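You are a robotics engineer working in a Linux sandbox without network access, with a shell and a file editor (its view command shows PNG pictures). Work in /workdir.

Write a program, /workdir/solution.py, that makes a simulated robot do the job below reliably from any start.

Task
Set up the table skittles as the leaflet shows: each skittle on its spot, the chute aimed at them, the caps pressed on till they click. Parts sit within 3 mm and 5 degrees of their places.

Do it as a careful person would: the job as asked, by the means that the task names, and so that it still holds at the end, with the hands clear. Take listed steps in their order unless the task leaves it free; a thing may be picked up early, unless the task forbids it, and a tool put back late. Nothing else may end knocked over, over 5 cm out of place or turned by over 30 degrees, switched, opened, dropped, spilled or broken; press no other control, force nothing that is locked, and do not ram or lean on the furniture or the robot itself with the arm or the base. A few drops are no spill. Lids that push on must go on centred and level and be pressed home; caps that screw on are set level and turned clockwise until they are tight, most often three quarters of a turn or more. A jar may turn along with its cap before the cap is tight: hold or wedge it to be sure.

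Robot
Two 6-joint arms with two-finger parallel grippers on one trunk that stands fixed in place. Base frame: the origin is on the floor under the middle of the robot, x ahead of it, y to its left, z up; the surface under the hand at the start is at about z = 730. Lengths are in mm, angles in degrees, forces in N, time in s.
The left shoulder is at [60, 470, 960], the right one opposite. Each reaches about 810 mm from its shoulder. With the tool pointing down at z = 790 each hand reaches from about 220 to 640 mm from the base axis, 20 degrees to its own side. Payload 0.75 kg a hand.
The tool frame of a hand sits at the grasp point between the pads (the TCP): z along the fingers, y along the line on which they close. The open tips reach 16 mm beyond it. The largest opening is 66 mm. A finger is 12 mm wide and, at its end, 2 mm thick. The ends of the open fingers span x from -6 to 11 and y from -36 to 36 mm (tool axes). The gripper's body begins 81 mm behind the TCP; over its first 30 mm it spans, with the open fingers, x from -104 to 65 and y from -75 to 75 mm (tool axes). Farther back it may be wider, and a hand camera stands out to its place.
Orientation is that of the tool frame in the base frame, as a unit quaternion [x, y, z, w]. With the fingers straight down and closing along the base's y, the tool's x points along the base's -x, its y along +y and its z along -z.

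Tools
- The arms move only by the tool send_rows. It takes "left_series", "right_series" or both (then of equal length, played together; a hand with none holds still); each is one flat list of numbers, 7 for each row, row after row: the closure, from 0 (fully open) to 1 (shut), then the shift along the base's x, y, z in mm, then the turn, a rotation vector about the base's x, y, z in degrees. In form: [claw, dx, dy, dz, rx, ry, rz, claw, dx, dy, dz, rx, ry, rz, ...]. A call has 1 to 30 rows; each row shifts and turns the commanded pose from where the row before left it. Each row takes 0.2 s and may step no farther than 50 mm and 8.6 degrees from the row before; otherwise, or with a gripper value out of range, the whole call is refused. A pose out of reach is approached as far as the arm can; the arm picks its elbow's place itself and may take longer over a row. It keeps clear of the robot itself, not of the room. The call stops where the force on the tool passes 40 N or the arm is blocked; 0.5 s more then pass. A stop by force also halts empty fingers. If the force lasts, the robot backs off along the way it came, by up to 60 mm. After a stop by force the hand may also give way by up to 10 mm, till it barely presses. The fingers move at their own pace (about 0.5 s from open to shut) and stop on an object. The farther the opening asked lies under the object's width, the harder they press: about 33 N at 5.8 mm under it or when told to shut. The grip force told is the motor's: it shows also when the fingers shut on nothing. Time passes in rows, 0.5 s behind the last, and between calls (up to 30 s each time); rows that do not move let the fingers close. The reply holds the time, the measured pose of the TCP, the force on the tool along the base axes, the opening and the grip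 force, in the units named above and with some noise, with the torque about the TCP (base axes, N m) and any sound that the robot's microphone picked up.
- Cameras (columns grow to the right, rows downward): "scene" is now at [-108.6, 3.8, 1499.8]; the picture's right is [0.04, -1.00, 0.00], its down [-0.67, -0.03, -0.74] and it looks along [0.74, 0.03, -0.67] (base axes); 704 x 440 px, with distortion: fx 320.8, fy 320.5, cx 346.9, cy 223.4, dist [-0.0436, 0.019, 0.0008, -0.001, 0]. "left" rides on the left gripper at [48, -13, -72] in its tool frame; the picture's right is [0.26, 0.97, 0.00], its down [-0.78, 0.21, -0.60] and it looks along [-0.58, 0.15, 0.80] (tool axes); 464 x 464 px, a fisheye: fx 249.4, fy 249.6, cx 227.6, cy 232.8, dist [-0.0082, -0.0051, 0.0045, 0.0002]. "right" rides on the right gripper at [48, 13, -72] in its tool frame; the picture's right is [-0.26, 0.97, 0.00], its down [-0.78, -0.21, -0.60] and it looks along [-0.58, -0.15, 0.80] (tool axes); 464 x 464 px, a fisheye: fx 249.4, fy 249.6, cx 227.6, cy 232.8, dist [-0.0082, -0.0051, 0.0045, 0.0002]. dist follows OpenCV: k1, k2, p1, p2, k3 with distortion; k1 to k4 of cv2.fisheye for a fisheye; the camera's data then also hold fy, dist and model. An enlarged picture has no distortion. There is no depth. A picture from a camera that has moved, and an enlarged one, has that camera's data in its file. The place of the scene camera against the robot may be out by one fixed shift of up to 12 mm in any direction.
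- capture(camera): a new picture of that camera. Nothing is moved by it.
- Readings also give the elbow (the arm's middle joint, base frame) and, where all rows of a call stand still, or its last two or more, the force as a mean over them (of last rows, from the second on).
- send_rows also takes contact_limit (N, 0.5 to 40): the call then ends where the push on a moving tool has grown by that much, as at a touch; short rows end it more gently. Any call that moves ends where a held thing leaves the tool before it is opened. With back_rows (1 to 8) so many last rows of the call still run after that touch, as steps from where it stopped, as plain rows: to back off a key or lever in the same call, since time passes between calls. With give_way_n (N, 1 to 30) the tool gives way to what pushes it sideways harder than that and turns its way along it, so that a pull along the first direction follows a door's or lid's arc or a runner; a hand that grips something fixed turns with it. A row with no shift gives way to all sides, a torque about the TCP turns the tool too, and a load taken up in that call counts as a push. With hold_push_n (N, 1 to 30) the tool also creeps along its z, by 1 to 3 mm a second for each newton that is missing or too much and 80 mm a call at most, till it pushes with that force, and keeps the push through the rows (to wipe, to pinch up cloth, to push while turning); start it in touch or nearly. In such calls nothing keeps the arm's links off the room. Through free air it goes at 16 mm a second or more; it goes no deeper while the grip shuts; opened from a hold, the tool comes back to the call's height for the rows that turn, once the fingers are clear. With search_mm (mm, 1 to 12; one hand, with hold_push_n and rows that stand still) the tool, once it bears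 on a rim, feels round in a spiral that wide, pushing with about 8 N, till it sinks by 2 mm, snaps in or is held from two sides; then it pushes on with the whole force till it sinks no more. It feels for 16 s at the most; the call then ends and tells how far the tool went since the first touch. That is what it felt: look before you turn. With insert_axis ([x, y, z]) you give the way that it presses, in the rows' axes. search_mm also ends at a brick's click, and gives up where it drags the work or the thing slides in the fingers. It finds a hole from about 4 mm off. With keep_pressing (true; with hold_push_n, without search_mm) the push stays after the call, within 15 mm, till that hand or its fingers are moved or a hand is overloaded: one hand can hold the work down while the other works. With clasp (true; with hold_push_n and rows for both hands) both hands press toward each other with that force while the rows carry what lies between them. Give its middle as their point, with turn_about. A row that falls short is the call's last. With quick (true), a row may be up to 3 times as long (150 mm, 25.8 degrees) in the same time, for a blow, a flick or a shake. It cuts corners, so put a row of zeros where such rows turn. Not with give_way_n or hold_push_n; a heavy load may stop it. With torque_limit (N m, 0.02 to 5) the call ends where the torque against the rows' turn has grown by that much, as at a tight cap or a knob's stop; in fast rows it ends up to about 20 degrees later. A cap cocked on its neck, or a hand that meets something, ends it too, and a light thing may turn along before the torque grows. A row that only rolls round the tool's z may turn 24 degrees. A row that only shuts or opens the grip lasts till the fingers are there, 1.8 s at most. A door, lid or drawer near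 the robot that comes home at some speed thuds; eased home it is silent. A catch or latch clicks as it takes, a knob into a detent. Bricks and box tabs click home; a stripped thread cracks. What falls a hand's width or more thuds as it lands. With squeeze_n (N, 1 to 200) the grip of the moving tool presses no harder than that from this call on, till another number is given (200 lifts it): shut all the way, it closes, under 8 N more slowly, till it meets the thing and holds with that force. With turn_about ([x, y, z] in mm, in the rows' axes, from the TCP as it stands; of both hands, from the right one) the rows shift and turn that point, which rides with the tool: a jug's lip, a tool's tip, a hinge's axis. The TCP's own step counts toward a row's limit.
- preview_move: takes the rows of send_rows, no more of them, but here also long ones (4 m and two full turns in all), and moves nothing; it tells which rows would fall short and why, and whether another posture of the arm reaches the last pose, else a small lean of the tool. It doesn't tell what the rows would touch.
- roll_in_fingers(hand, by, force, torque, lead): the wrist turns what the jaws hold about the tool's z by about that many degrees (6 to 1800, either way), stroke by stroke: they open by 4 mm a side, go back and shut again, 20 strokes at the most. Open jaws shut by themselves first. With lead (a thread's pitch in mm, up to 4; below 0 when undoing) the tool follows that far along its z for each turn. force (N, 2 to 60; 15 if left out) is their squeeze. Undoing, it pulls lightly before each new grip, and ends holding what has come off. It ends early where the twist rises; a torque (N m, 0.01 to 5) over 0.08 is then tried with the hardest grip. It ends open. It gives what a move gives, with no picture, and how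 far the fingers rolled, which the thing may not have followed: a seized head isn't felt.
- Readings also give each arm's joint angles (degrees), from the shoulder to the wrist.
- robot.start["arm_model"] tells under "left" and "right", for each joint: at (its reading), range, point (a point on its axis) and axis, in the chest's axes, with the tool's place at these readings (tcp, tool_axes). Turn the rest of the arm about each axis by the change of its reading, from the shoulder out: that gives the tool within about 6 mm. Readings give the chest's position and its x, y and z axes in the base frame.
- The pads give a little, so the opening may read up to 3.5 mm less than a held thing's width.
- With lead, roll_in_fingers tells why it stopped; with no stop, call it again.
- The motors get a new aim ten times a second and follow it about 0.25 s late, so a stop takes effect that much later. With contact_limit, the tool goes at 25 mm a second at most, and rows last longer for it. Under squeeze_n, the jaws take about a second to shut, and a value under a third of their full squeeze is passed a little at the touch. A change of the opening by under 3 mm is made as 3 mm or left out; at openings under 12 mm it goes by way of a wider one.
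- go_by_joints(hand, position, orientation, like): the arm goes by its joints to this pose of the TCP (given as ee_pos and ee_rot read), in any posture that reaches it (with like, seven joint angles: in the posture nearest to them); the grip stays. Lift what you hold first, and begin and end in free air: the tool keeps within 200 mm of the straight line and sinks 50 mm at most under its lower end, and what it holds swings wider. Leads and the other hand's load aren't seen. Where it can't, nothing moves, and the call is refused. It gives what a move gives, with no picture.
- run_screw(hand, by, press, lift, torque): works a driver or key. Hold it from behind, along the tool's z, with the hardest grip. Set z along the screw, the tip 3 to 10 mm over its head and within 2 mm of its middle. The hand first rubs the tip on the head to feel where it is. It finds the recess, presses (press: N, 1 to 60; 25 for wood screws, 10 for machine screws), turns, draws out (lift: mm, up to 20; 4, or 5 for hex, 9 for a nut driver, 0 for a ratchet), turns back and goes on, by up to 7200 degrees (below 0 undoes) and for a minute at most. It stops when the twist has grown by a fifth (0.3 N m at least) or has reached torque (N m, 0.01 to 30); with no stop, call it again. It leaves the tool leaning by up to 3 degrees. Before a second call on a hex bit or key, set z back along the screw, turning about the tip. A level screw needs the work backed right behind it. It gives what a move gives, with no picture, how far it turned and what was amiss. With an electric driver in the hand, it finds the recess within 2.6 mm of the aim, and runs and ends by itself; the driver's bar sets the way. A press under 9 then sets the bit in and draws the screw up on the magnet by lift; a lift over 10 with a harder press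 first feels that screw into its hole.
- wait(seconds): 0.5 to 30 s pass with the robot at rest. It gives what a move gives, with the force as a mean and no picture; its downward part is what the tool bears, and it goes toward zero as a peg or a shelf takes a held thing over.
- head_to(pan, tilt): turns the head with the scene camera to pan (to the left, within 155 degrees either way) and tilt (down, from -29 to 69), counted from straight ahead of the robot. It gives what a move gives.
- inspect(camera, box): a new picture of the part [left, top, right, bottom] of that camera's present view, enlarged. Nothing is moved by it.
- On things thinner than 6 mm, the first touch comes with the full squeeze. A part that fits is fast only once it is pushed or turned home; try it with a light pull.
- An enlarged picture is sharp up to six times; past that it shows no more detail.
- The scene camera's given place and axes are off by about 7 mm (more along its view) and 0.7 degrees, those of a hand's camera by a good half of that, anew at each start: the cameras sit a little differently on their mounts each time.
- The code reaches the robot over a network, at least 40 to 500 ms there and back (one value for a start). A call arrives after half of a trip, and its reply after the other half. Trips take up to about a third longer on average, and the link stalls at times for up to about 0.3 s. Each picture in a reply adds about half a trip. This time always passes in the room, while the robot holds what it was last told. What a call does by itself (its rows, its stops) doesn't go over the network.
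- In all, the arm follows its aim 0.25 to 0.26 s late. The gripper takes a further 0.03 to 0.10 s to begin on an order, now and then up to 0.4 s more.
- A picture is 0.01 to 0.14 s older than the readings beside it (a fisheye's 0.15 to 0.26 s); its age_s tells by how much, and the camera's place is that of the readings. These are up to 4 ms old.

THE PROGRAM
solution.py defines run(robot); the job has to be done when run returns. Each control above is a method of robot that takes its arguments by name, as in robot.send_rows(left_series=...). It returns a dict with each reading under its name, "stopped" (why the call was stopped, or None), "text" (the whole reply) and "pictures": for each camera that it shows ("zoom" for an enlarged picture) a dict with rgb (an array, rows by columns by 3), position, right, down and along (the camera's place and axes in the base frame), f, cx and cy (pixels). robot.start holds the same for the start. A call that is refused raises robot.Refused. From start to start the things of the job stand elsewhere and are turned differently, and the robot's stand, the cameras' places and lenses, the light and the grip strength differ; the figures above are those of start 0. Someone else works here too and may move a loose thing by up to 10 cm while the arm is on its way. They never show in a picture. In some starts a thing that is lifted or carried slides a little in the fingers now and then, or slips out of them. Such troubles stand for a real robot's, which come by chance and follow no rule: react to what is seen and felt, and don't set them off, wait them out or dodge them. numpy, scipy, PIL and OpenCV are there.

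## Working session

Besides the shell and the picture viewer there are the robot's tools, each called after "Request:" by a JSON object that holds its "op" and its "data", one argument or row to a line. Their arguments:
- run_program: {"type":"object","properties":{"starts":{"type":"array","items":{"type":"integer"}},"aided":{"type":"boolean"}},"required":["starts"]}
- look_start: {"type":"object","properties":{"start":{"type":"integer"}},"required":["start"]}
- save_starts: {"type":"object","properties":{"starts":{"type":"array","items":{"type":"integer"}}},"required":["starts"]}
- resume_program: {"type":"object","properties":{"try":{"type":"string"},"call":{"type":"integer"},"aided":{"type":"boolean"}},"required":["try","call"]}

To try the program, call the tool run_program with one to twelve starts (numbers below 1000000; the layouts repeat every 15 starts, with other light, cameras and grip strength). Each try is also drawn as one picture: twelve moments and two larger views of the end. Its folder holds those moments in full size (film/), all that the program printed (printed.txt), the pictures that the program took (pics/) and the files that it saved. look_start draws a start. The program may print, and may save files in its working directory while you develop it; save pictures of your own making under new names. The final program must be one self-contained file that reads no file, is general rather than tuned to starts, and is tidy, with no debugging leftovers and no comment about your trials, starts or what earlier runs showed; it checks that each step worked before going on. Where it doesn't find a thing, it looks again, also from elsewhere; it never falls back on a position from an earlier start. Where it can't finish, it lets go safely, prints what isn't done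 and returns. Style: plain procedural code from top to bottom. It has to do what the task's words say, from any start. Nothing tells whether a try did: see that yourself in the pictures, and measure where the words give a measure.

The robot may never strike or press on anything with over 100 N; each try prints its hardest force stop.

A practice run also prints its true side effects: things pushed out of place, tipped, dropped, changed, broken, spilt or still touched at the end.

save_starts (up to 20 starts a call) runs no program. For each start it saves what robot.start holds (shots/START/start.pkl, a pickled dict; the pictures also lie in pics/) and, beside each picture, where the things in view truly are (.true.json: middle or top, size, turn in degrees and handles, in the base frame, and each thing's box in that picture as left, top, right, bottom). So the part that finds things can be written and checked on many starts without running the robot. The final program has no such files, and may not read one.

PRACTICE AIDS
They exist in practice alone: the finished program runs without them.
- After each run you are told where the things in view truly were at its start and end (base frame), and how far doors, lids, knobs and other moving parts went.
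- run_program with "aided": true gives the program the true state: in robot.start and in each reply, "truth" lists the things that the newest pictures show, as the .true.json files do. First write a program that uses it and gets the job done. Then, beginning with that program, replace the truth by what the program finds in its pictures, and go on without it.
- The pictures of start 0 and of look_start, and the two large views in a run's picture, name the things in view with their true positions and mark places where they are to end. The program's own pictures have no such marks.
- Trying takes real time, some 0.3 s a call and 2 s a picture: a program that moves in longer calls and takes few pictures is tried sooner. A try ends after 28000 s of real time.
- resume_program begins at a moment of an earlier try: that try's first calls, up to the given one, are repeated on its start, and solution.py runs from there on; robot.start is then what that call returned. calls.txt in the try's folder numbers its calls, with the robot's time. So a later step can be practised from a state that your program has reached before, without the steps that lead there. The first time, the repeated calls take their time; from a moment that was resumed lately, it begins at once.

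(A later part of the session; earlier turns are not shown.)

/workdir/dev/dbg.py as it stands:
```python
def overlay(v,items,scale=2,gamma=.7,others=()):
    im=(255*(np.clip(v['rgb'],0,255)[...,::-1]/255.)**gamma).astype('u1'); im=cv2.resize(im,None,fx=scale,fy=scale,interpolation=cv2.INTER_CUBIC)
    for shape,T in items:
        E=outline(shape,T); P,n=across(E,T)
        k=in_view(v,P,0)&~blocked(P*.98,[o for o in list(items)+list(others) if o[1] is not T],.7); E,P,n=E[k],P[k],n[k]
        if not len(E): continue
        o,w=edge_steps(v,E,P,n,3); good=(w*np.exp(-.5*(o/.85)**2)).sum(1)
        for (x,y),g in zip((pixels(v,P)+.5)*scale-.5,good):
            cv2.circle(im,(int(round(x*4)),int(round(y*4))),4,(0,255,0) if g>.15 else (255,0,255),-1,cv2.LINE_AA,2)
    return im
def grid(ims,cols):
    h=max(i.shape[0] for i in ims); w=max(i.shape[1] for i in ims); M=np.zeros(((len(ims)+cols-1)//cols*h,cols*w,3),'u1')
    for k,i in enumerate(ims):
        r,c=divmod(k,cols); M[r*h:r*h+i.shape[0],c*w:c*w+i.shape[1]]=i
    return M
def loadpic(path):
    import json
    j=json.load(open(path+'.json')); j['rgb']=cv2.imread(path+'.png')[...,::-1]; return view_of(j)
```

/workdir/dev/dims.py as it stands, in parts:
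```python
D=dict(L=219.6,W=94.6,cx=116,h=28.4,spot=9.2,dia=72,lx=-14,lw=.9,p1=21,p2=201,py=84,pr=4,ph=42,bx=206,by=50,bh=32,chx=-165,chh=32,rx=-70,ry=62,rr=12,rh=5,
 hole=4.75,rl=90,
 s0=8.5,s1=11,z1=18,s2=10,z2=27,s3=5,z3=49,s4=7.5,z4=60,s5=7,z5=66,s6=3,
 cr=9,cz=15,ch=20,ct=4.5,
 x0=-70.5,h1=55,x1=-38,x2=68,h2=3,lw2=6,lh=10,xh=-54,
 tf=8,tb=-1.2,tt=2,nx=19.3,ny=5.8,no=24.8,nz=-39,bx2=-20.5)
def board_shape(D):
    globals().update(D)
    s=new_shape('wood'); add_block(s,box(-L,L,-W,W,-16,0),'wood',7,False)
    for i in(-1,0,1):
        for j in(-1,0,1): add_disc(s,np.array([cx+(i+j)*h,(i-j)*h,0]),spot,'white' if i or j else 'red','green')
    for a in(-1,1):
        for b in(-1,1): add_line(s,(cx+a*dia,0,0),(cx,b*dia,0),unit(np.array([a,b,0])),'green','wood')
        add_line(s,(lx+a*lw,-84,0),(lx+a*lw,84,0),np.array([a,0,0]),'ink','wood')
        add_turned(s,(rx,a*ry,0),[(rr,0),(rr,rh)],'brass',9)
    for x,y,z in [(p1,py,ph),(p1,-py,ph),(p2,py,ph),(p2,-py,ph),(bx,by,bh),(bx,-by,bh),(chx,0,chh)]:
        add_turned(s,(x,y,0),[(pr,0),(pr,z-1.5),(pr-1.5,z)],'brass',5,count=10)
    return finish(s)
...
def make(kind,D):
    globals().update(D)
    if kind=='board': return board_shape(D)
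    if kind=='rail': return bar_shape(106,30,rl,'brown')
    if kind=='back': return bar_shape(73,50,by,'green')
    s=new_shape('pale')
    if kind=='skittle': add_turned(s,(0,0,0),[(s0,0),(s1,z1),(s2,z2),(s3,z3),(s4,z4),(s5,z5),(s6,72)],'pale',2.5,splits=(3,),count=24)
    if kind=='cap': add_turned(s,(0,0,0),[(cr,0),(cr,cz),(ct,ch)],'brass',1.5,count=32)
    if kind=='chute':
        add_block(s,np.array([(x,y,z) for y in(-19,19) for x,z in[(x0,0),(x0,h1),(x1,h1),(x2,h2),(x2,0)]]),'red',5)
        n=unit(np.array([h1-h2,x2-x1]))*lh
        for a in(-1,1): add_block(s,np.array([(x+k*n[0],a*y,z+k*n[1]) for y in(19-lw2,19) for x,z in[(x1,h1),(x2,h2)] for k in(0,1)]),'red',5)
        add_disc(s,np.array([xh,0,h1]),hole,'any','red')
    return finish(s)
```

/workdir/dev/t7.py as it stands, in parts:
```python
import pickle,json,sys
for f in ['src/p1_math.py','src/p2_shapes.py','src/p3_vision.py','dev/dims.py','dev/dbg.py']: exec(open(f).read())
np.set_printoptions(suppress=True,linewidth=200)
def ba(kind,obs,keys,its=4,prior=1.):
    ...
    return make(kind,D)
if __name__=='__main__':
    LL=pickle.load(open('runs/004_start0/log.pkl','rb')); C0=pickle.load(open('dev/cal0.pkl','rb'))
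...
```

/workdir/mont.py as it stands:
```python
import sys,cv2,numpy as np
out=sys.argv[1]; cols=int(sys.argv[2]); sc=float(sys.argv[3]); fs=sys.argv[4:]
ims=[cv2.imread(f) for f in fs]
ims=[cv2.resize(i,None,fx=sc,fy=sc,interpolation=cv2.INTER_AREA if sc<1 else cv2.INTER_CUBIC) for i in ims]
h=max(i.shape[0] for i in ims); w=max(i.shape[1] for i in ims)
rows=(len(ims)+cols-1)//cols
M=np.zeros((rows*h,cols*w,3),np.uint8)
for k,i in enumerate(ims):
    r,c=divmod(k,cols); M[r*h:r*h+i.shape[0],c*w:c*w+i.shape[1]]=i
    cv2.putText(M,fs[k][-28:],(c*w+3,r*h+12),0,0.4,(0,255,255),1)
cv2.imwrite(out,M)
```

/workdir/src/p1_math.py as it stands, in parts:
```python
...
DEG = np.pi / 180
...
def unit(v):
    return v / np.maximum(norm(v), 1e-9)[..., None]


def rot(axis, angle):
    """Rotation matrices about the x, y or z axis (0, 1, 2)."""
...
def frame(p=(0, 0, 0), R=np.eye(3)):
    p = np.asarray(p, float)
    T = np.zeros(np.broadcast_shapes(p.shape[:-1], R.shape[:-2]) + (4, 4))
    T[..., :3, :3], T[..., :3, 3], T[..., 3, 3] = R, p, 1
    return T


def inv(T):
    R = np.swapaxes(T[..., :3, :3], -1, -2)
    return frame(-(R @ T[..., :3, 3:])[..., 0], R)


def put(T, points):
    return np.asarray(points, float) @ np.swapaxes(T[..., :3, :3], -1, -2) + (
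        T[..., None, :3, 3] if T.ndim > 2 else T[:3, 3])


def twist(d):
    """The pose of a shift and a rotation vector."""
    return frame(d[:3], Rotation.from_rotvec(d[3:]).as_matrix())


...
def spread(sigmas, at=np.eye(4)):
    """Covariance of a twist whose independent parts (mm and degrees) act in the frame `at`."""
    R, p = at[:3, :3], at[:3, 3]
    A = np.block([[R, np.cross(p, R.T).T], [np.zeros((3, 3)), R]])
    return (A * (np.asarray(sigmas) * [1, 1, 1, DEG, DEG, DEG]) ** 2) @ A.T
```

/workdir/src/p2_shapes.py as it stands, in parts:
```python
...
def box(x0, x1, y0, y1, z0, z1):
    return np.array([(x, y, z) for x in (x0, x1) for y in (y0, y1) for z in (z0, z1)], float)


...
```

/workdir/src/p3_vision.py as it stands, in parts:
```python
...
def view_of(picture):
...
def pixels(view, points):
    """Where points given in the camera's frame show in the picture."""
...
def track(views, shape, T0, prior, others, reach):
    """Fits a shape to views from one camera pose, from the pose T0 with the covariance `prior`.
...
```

View /workdir/start0/pics/000_scene.png

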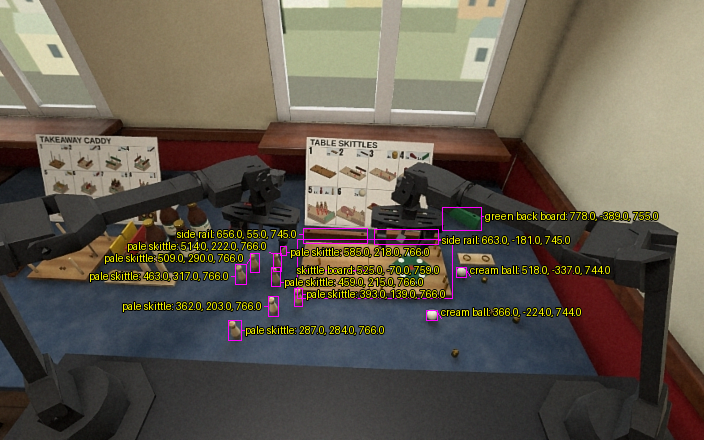

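```bash
cd /workdir && ls runs/005_start0/pics/*zoom*.png runs/003_start0/pics/*.png | xargs -n1 basename | tr '\n' ' '; cat dev/exp2.py; cat shots/0/pics/000_scene.true.json | head -c 3000; python3 -c "
import pickle
print(pickle.load(open('dev/D.pkl','rb')))"; cd runs/005_start0/pics; python3 ../../../mont.py ../../../v/a.png 4 0.9 041_zoom.png 046_zoom.png 052_zoom.png 058_zoom.png 064_zoom.png 070_zoom.png 083_zoom.png 089_zoom.png 094_zoom.png 100_zoom.png 023_zoom.png 034_zoom.png
```

```text
000_left.png 000_right.png 000_scene.png 003_scene.png 004_zoom.png 005_zoom.png 006_zoom.png 007_zoom.png 008_zoom.png 009_zoom.png 010_zoom.png 011_zoom.png 012_zoom.png 013_zoom.png 014_zoom.png 005_zoom.png 007_zoom.png 009_zoom.png 012_zoom.png 014_zoom.png 017_zoom.png 020_zoom.png 023_zoom.png 024_zoom.png 027_zoom.png 031_zoom.png 034_zoom.png 035_zoom.png 041_zoom.png 046_zoom.png 052_zoom.png 058_zoom.png 064_zoom.png 070_zoom.png 076_zoom.png 083_zoom.png 089_zoom.png 094_zoom.png 100_zoom.png 103_zoom.png 104_zoom.png def run(robot):
    for h in SIDE: CMD[h]=pose(robot.start,h)
    rec('start',robot.start)
    goto(robot,'left',[300,480,1050],DOWN)
    robot.head_to(pan=-5,tilt=50)
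    def szoom(P,half,tag):
        v=view(robot.capture(camera='scene')['pictures']['scene']) if not S else S[0]
        S[:]=[v]
        u=pixels(v,put(inv(v['T']),np.array(P,float)))
        rec(tag,robot.inspect(camera='scene',box=[int(u[0]-half*1.6),int(u[1]-half),int(u[0]+half*1.6),int(u[1]+half)]))
    def hz(h,P,half,tag):
        v=view(rec(tag+'raw',robot.capture(camera=h))['pictures'][h])
        u=pixels(v,put(inv(v['T']),np.array(P,float)))
        u=np.clip(u,half,463-half)
        r=rec(tag,robot.inspect(camera=h,box=[int(u[0]-half),int(u[1]-half),int(u[0]+half),int(u[1]+half)]))
        print(tag,r['text'],r['pictures']['zoom']['rgb'].shape,r['pictures']['zoom']['f'])
    S=[]
    h='right'
    for R in [orient(0,0),orient(90,0),orient(90,45,0),orient(0,45,0),orient(0,90,70),orient(90,90,70),orient(0,0)]:
        p=np.array([400,-120,950]); goto(robot,h,p,R)
        szoom(p-R[:,2]*70,70,'grip')
    for c in (0,.4,.7,1):
        r=goto(robot,h,[420,-180,830],orient(0,0),claw=c,still=4); print(r['right_opening'])
        hz(h,[420,-180,830],100,'fing')
        if c in(0,1): szoom([420,-180,860],40,'fing')
    def look(h,P,d,yaw,tilt,az,tag,half=70):
        R=orient(yaw,tilt,az); a=R@np.array([-.58,.15*SIDE[h],.8]); c=np.array(P)-a*d; p=c-R@[48,-13*SIDE[h],-72]
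        print(tag,p,ik(h,p,R) is not None)
        goto(robot,h,CMD[h][0]*[1,1,0]+[0,0,880],CMD[h][1]); goto(robot,h,p*[1,1,0]+[0,0,880],R); goto(robot,h,p,R,still=1); hz(h,P,half,tag)
    look(h,[441,-271,770],150,0,0,0,'pin',90)
    look(h,[441,-271,770],160,60,30,60,'pin',90)
    look(h,[463,0,748],150,30,25,40,'ring')
    look(h,[366,-390,740],150,0,0,0,'cap',90)
    look(h,[366,-390,740],160,0,30,0,'cap',90)
    look(h,[778,-389,760],250,0,35,0,'back',100)
    look(h,[663,-181,750],230,20,30,20,'rail',130)
    goto(robot,h,[330,-450,1050],DOWN)
    h='left'
    look(h,[287,284,766],200,0,0,0,'skit',80)
    look(h,[393,139,766],220,-45,30,-45,'skit',80)
    look(h,[733,377,766],270,0,30,0,'chute',100)
    look(h,[733,377,766],270,40,30,20,'chute',100)
    goto(robot,'left',[300,480,1050],DOWN)
    szoom([733,377,766],36,'chute'); szoom([650,550,830],70,'bottles')
    pickle.dump(LOG,open('log.pkl','wb'))
{"time_s": 0.0, "things": [{"name": "skittle board", "centre": [525.0, -70.0, 759.0], "size": [440.0, 190.0, 58.0], "yaw": -90.0, "tilt": 0, "foot_top_z": [730.0, 788.0], "box": [297, 239, 452, 298]}, {"name": "side rail", "centre": [656.0, 55.0, 745.0], "size": [212.0, 18.0, 30.0], "yaw": -92.0, "tilt": 0, "foot_top_z": [730.0, 760.0], "box": [303, 228, 367, 243]}, {"name": "side rail", "centre": [663.0, -181.0, 745.0], "size": [212.0, 18.0, 30.0], "yaw": -92.0, "tilt": 0, "foot_top_z": [730.0, 760.0], "box": [374, 229, 438, 244]}, {"name": "green back board", "centre": [778.0, -389.0, 755.0], "size": [146.0, 18.0, 50.0], "yaw": 44.0, "tilt": 0, "foot_top_z": [730.0, 780.0], "box": [442, 207, 481, 230]}, {"name": "red chute", "centre": [733.0, 377.0, 762.0], "size": [141.0, 38.0, 64.0], "yaw": 153.0, "tilt": 0, "foot_top_z": [730.0, 794.0]}, {"name": "pale skittle",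 "centre": [514.0, 222.0, 766.0], "size": [22.0, 22.0, 72.0], "yaw": 55.0, "tilt": 0, "foot_top_z": [730.0, 802.0], "box": [273, 253, 281, 271]}, {"name": "pale skittle", "centre": [459.0, 215.0, 766.0], "size": [22.0, 22.0, 72.0], "yaw": 146.0, "tilt": 0, "foot_top_z": [730.0, 802.0], "box": [271, 267, 280, 286]}, {"name": "pale skittle", "centre": [463.0, 317.0, 766.0], "size": [22.0, 22.0, 72.0], "yaw": 124.0, "tilt": 0, "foot_top_z": [730.0, 802.0], "box": [235, 264, 246, 284]}, {"name": "pale skittle", "centre": [585.0, 218.0, 766.0], "size": [22.0, 22.0, 72.0], "yaw": -116.0, "tilt": 0, "foot_top_z": [730.0, 802.0], "box": [280, 246, 286, 255]}, {"name": "red skittle", "centre": [638.0, 224.0, 766.0], "size": [22.0, 22.0, 72.0], "yaw": -178.0, "tilt": 0, "foot_top_z": [730.0, 802.0]}, {"name": "pale skittle", "centre": [509.0, 290.0, 766.0], "size": [22.0, 22.0, 72.0], "yaw": -72.0, "tilt": 0, "foot_top_z": [730.0, 802.0], "box": [250, 253, 259, 272]}, {"name": "pale skittle", "centre": [362.0, 203.0, 766.0], "size": [22.0, 22.0, 72.0], "yaw": 10.0, "tilt": 0, "foot_top_z": [730.0, 802.0], "box": [268, 296, 278, 316]}, {"name": "pale skittle", "centre": [393.0, 139.0, 766.0], "size": [22.0, 22.0, 72.0], "yaw": -105.0, "tilt": 0, "foot_top_z": [730.0, 802.0], "box": [294, 288, 302, 306]}, {"name": "pale skittle", "centre": [287.0, 284.0, 766.0], "size": [22.0, 22.0, 72.0], "yaw": -173.0, "tilt": 0, "foot_top_z": [730.0, 802.0], "box": [228, 320, 241, 340]}, {"name": "cream ball", "centre": [518.0, -337.0, 744.0], "size": [28.0, 28.0, 28.0], "yaw": -151.0, "tilt": 0, "foot_top_z": [730.0, 758.0], "box": [456, 267, 466, 277]}, {"name": "cream ball", "centre": [366.0, -224.0, 744.0], "size": [28.0, 28.0, 28.0], "yaw": -175.0, "tilt": 0, "foot_top_z": [730.0, 758.0], "box":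 [426, 310, 437, 320]}]}{'L': 219.6, 'W': np.float64(94.12314818938157), 'cx': np.float64(115.60616274714951), 'h': np.float64(28.365062703917722), 'spot': np.float64(9.152742183440651), 'dia': np.float64(71.9891808497641), 'lx': np.float64(-14.523812683625392), 'lw': np.float64(1.2858551851021265), 'p1': np.float64(20.314421806716425), 'p2': np.float64(200.68298108816887), 'py': np.float64(84.14788917864033), 'pr': np.float64(3.767621906639358), 'ph': np.float64(39.70626926815752), 'bx': np.float64(205.6526672523024), 'by': np.float64(50.036504354837476), 'bh': np.float64(29.461105288637185), 'chx': np.float64(-165.27574278224304), 'chh': np.float64(29.03777344122899), 'rx': np.float64(-70.55053495415972), 'ry': np.float64(62.013619086743994), 'rr': np.float64(11.514521817624942), 'rh': np.float64(2.5687088240976284), 'hole': 4.75, 'rl': 90, 's0': 8.5, 's1': 11, 'z1': 18, 's2': 10, 'z2': 27, 's3': 5, 'z3': 49, 's4': 7.5, 'z4': 60, 's5': 7, 'z5': 66, 's6': 3, 'cr': 9, 'cz': 15, 'ch': 20, 'ct': 4.5, 'x0': -70.5, 'h1': 55, 'x1': -38, 'x2': 68, 'h2': 3, 'lw2': 6, 'lh': 10, 'xh': -54, 'tf': 8, 'tb': -1.2, 'tt': 2, 'nx': 19.3, 'ny': 5.8, 'no': 24.8, 'nz': -39, 'bx2': -20.5}
```

View /workdir/v/a.png

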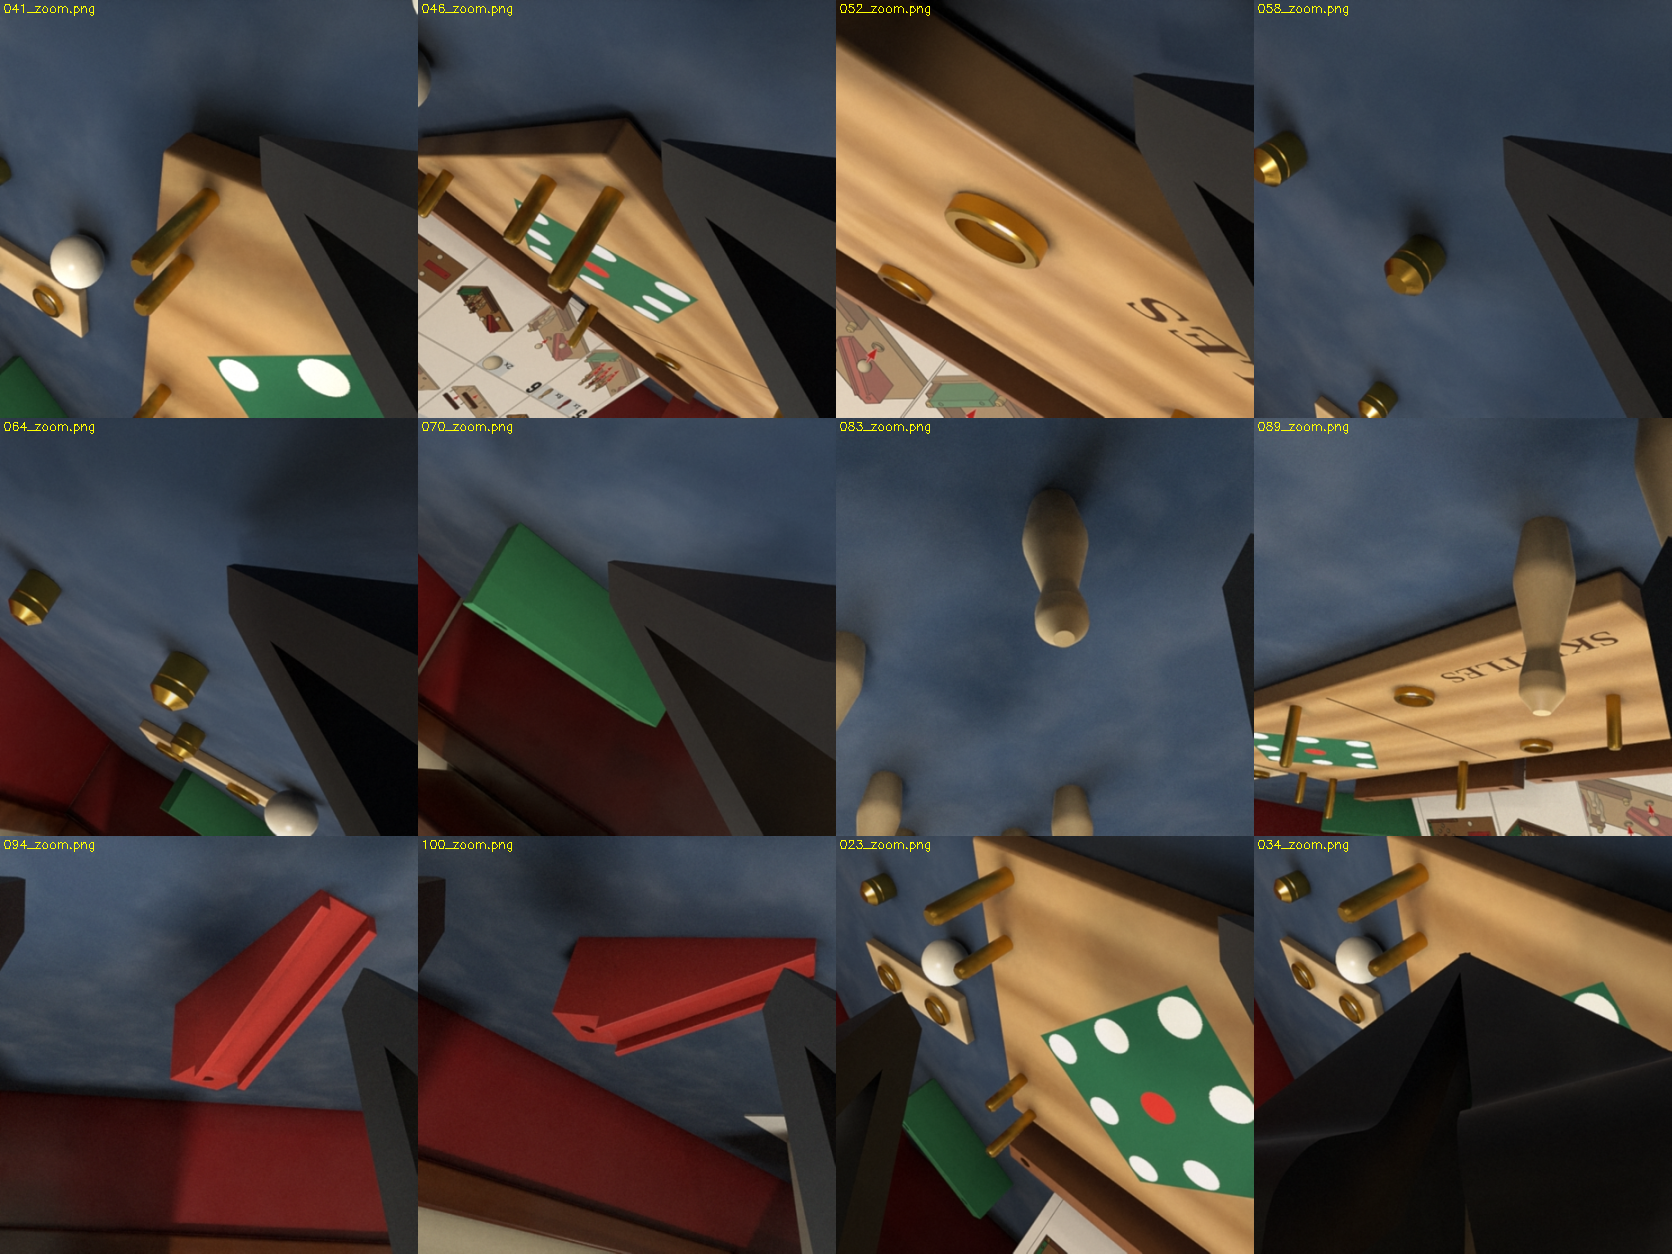

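```bash
cd /workdir/runs/003_start0/pics; python3 ../../../mont.py ../../../v/b.png 2 1.0 004_zoom.png 005_zoom.png 006_zoom.png 007_zoom.png 008_zoom.png 009_zoom.png
```

```text
(no output)
```

View /workdir/v/b.png

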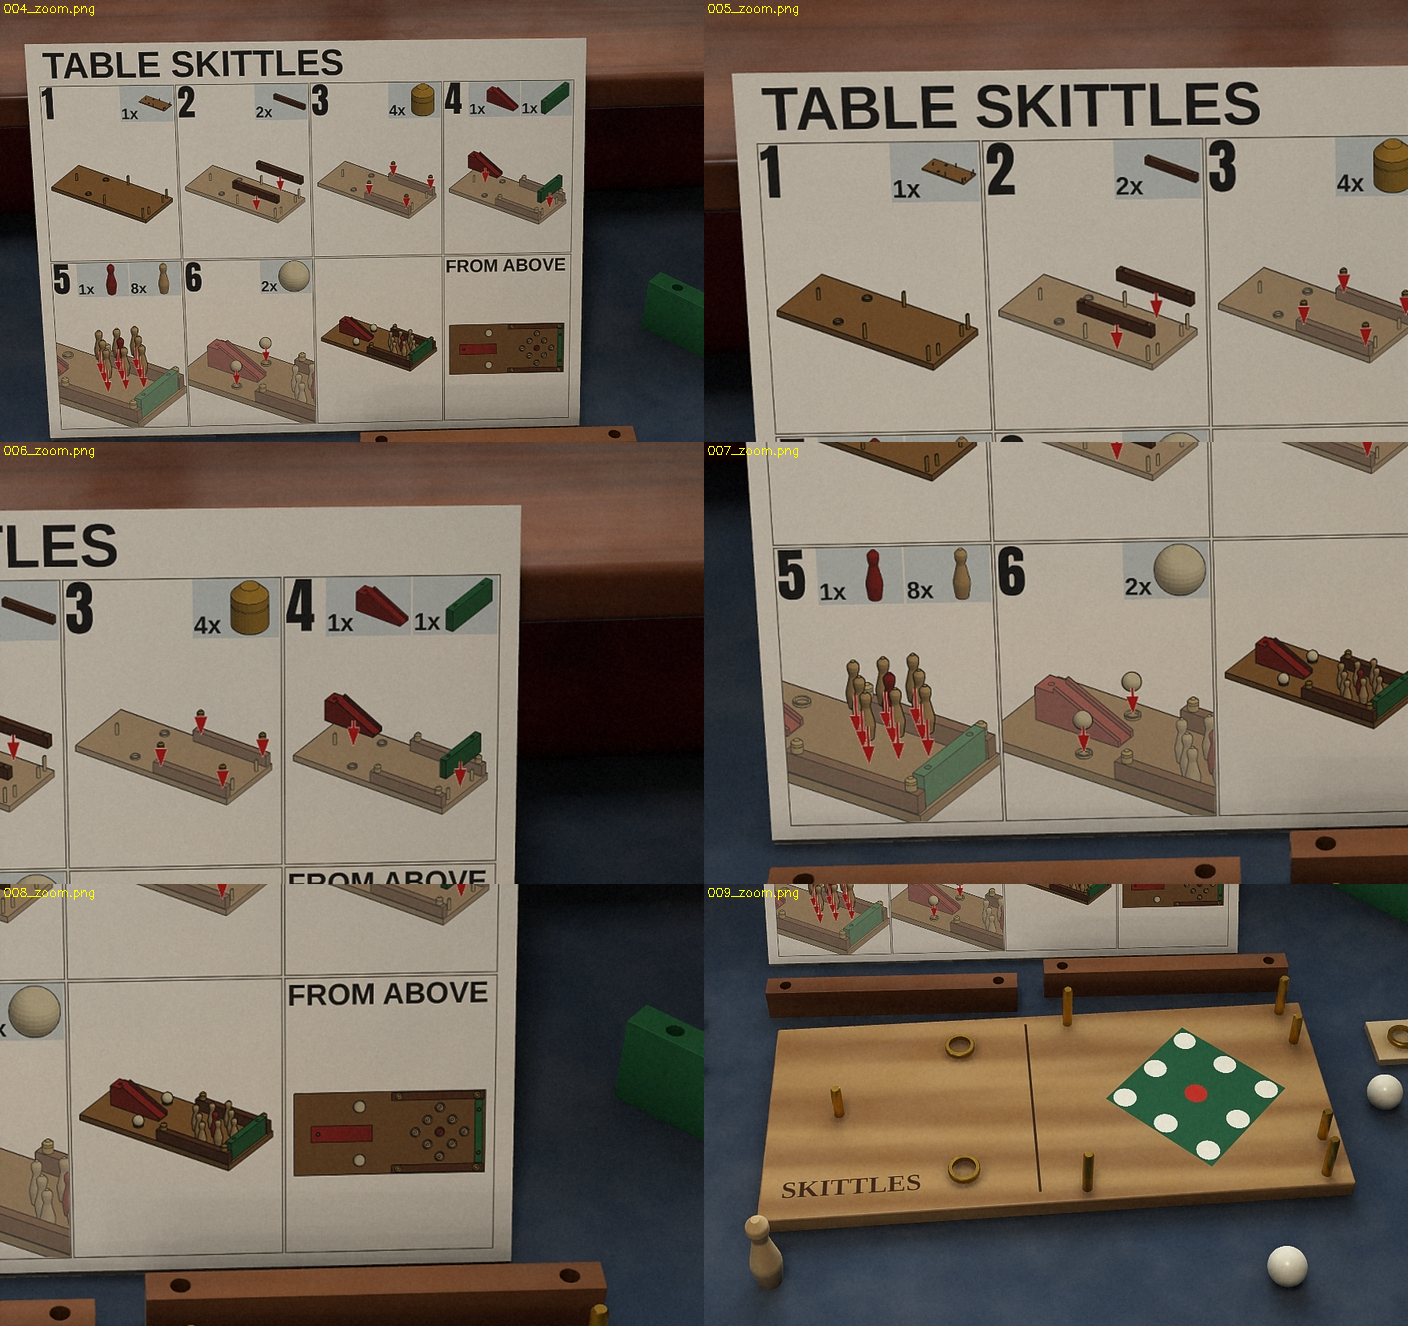

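```bash
cd /workdir && python3 - <<'E'
import cv2,numpy as np
def crop(f,b,s,g=.7):
    im=cv2.imread(f)[b[1]:b[3],b[0]:b[2]]; im=(255*(im/255.)**g).astype('u1'); return cv2.resize(im,None,fx=s,fy=s,interpolation=cv2.INTER_CUBIC)
exec(open('dev/dbg.py').read())
p='runs/005_start0/pics/'
ims=[crop(p+'058_zoom.png',(120,240,240,360),5),crop(p+'064_zoom.png',(140,230,260,360),5),crop(p+'094_zoom.png',(170,50,430,300),2.4),crop(p+'100_zoom.png',(130,90,464,260),1.9),crop(p+'083_zoom.png',(170,60,330,270),3),crop(p+'089_zoom.png',(240,90,400,350),2.4)]
cv2.imwrite('v/a.png',grid(ims,3))
E
```

```text
(no output)
```

View /workdir/v/a.png

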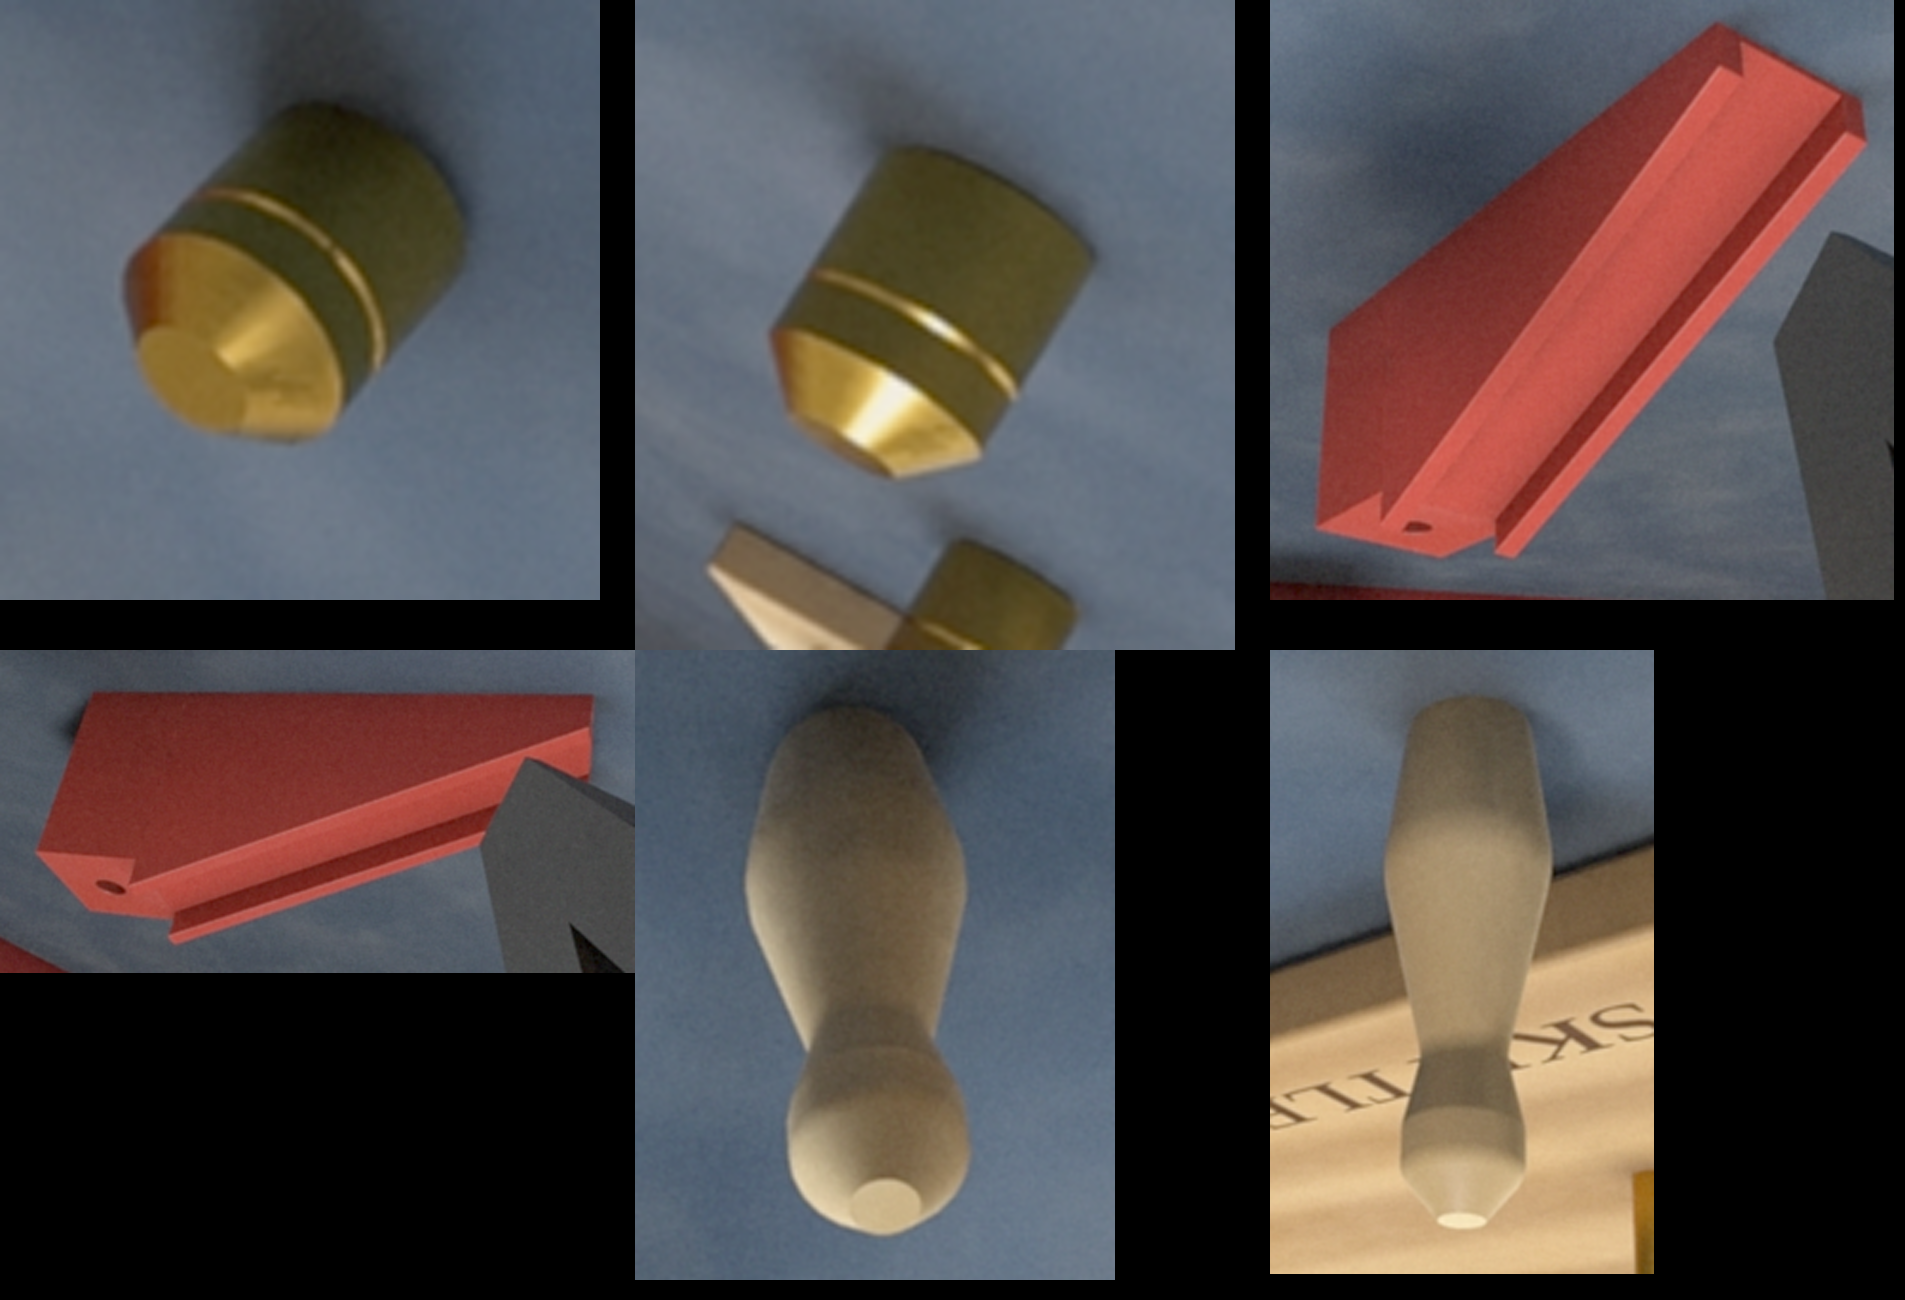

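View /workdir/runs/005_start0/pics/103_zoom.png

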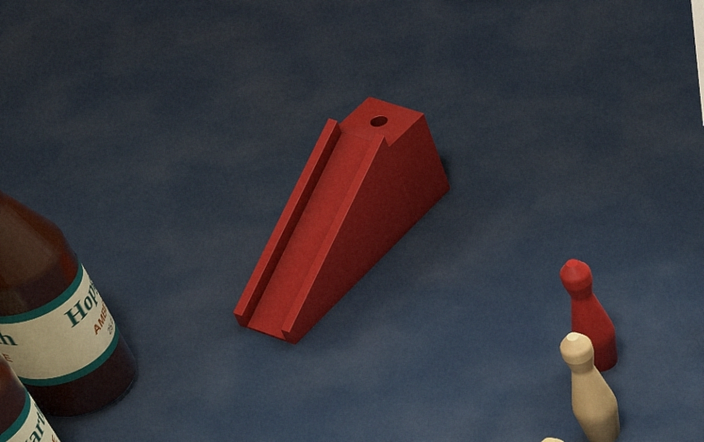

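```bash
cd /workdir && cat > dev/t8.py <<'E'
exec(open('dev/t7.py').read().split("if __name__")[0])
from scipy.optimize import least_squares
D.update(pickle.load(open('dev/D.pkl','rb')))
p='runs/005_start0/pics/'
# chute by clicked corners
def c94(x,y): return (170+(x-1270)/2.4,50+y/2.4)
def c100(x,y): return (130+x/1.9,90+(y-650)/1.9)
def pts(d):
    x0,h1,x1,x2,h2,lx1,lz1,lx2,lz2,w,xh=d
    return dict(bb=(x0,19,0),bt=(x0,19,h1),bt2=(x0,-19,h1),ft=(x1,19,h1),lt=(lx1,19,lz1),lt2=(lx1,-19,lz1),fb=(x2,19,0),fb2=(x2,-19,0),lf=(lx2,19,lz2),lf2=(lx2,-19,lz2),lfi=(lx2,19-w,lz2),lfi2=(lx2,w-19,lz2),lti2=(lx1,w-19,lz1),hole=(xh,0,h1),fi=(x2,19-w,h2),fi2=(x2,w-19,h2))
O=[(loadpic(p+'094_zoom'),{k:c94(*v) for k,v in dict(bb=(1331,330),bt=(1317,527),bt2=(1443,556),ft=(1381,492),lt=(1381,521),lt2=(1513,558),fb=(1718,22),lf=(1720,66),lf2=(1866,141),lfi=(1741,77),lfi2=(1848,131),lti2=(1495,553),hole=(1418,526),fi=(1740,42),fi2=(1842,95)).items()}),
(loadpic(p+'100_zoom'),{k:c100(*v) for k,v in dict(bb=(93,692),bt=(38,852),bt2=(90,910),ft=(135,859),lt=(130,883),lt2=(177,945),fb=(593,695),lf=(589,727),hole=(111,887)).items()}),
(loadpic(p+'103_zoom'),dict(bb=(450,188),bt=(425,113),bt2=(368,97),ft=(389,146),lt=(387,138),lt2=(330,119),fb=(296,343),lf=(290,333),lf2=(234,313),hole=(379,121)))]
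T0=frame([733,377,730],rot(2,153*DEG))
def res(x):
    P=pts(x[:11]); r=[]
    for i,(v,o) in enumerate(O):
        T=inv(v['T'])@T0@twist(x[11+6*i:17+6*i])
        for k,u in o.items(): r+=list(pixels(v,put(T,P[k]))-u+.3)
    r+=[(x[0]+70.5)*30,(max(x[3],x[7])-70.5)*30]
    return np.array(r)
r=least_squares(res,np.r_[-70.5,55,-38,68,3,-36,64,70,12,6,-54,np.zeros(18)],loss='soft_l1')
print(r.x[:11].round(2),r.fun.round(1))
pickle.dump([inv(v['T'])@T0@twist(r.x[11+6*i:17+6*i]) for i,(v,o) in enumerate(O)],open('/tmp/chT.pkl','wb'))
E
python3 dev/t8.py
```

```text
[-70.5   55.74 -39.24  70.44   1.15 -38.74  63.13  70.5    9.14   5.6  -54.66] [ 0.1  0.   0.   0.   0.1  0.2 -0.   0.3 -0.2  0.6  0.7 -1.3 -0.6  0.3 -0.1 -0.7  0.3  0.5  0.8 -0.1 -0.6  0.2  0.4 -1.1 -1.4  0.2 -0.  -0.7  0.2  0.7  0.2  0.1 -0.4 -0.3  0.1  0.4  0.3  0.3 -0.1
  0.3 -0.9 -1.3 -0.   0.3  0.1 -0.5  0.4  0.1 -0.   0.1 -0.9  0.8  0.9 -0.6  1.2  0.5 -1.2 -1.3 -0.4 -0.3  0.   1.2  0.5 -0.5 -0.1 -0.3  0.1  0.4 -0.   0. ]
```

```bash
cd /workdir && python3 - <<'E'
s=open('dev/dims.py').read()
s=s.replace("box(-L,L,-W,W,-16,0)","box(-L,L,-W,W,-th,0)").replace("D=dict(L=219.6,","D=dict(th=16,c2=8.6,cs=11,L=219.6,")
s=s.replace("[(cr,0),(cr,cz),(ct,ch)]","[(cr,0),(cr,cs),(c2,cz),(ct,ch)]")
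s=s.replace("[(pr,0),(pr,z-1.5),(pr-1.5,z)]","[(pr,0.4),(pr,z-1.5),(pr-1.5,z)]").replace("[(rr,0),(rr,rh)]","[(rr,0.4),(rr,rh)]")
open('dev/dims.py','w').write(s)
E
cat > dev/t9.py <<'E'
exec(open('dev/t7.py').read().split("if __name__")[0])
D.update(pickle.load(open('dev/D.pkl','rb')))
p='runs/005_start0/pics/'
def at(v,uv,dist,R=np.eye(3)):
    ray=unit(np.array([(uv[0]-v['cx'])/v['f'],(uv[1]-v['cy'])/v['f'],1]))
    return frame(ray*dist,v['T'][:3,:3].T@R)
def best(v,s,uv,ds,mid):
    c=[]
    for d in ds:
        T=at(v,uv,d)@frame([0,0,-mid]); C=spread([5,5,5,4,4,.01]); r=track([v],s,T,C,[],.025); c.append((r['share'],d,r['T']))
    c.sort(key=lambda x:-x[0]); print(c[0][:2]); return dict(v=v,T=c[0][2],C=spread([5,5,5,3,3,.01]))
D.update(s0=9,s1=11,z1=20,s2=10.8,z2=24,s3=4.8,z3=52,s4=6.5,z4=60,s5=6.3,z5=65,s6=2.5)
s=make('skittle',D)
obs=[best(loadpic(p+'083_zoom'),s,(248,155),range(160,240,8),36),best(loadpic(p+'089_zoom'),s,(322,205),range(170,250,8),36),best(loadpic(p+'103_zoom'),s,(592,392),range(1000,1100,10),36)]
s=ba('skittle',obs,'s0 z1 s2 z2 s3 z3 s4 z4 s5 z5 s6'.split(),8,1)
ims=[overlay(o['v'],[(s,o['T'])],3) for o in obs]
ims=[ims[0][150:850,550:950],ims[1][250:1050,750:1150],ims[2][900:,1600:2000]]
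s=make('cap',D)
obs=[best(loadpic(p+'058_zoom'),s,(180,294),range(120,220,8),10),best(loadpic(p+'064_zoom'),s,(199,291),range(120,220,8),10),best(loadpic(p+'058_zoom'),s,(26,176),range(150,260,8),10),best(loadpic(p+'064_zoom'),s,(39,198),range(150,260,8),10)]
s=ba('cap',obs,'c2 cz ch ct'.split(),8,1)
for o in obs: print(o['v']['T']@o['T'])
ims+=[overlay(o['v'],[(s,o['T'])],5)[1200:1750,700:1200] for o in obs[:2]]
cv2.imwrite('v/a.png',grid(ims,5))
LL=pickle.load(open('runs/004_start0/log.pkl','rb')); C0=pickle.load(open('dev/cal0.pkl','rb'))
B=frame([525,-70,742],rot(2,-np.pi/2)); big=spread([20,20,20,5,5,5])
obs=[dict(v=view_of(LL[d[0]]['pictures'][d[1]]),T=inv(d[4])@B,C=big,reach=.02) for d in C0 if d[6]>125]
D.update(rr=12,rh=4.5)
s=ba('board',obs,'th W cx h spot dia lx lw p1 p2 py pr ph bx by bh chx chh rx ry rr rh'.split(),6,3)
pickle.dump(D,open('dev/D2.pkl','wb'))
E
python3 dev/t9.py
```

```text
(np.float64(0.8251427284262217), 176)
(np.float64(0.8644659658353792), 178)
(np.float64(0.8930867168785188), 1030)
skittle {'s0': 8.34, 'z1': 20.89, 's2': 10.75, 'z2': 24.58, 's3': 5.32, 'z3': 50.3, 's4': 7.55, 'z4': 60.94, 's5': 7.37, 'z5': 66.23, 's6': 3.09} [0.15 0.67 0.18 0.8  0.09 0.43 0.14 0.7  0.13 0.34 0.28] [0.96 0.98 1.  ]
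(np.float64(0.8886991490369593), 200)
(np.float64(0.9685535445058995), 184)
(np.float64(0.8763402961340687), 198)
(np.float64(0.962650071734599), 190)
cap {'c2': 8.86, 'cz': 16.83, 'ch': 20.85, 'ct': 5.03} [0.14 0.27 0.28 0.31] [0.83 0.98 0.84 1.  ]
[[   0.99831535   -0.00085095    0.05801491  400.82201731]
 [  -0.00111441    0.99942677    0.03383608 -401.95758787]
 [  -0.05801044   -0.03384373    0.99774215  719.86604139]
 [   0.            0.            0.            1.        ]]
[[   0.99711543    0.00246192   -0.07586014  412.22653943]
 [   0.00334293    0.99707941    0.07629857 -397.80125227]
 [   0.07582643   -0.07633208    0.99419503  729.61640066]
 [   0.            0.            0.            1.        ]]
[[   0.99991868   -0.00063205    0.01273704  382.49557498]
 [  -0.00016095    0.99806605    0.0621621  -474.11424319]
 [  -0.01275169   -0.06215909    0.99798479  723.64159742]
 [   0.            0.            0.            1.        ]]
[[   0.99829769    0.0009259    -0.058317    393.58953776]
 [   0.00503088    0.99478038    0.10191513 -470.2087817 ]
 [   0.05810697   -0.10203503    0.99308229  733.61237682]
 [   0.            0.            0.            1.        ]]
board {'th': 14.28, 'W': 94.23, 'cx': 115.72, 'h': 28.34, 'spot': 9.15, 'dia': 71.91, 'lx': -14.39, 'lw': 1.48, 'p1': 20.48, 'p2': 200.7, 'py': 84.05, 'pr': 3.77, 'ph': 39.68, 'bx': 205.65, 'by': 49.99, 'bh': 29.45, 'chx': -165.23, 'chh': 28.77, 'rx': -70.12, 'ry': 61.92, 'rr': 12.03, 'rh': 2.49} [0.26 0.06 0.09 0.03 0.03 0.06 0.12 0.04 0.12 0.1  0.06 0.02 0.13 0.1  0.07 0.18 0.17 0.25 0.14 0.08 0.06 0.17] [0.86 0.78 0.79 0.79 0.88 0.82 0.65 0.85 0.79 0.87 0.93 0.77 0.91 0.92]
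```

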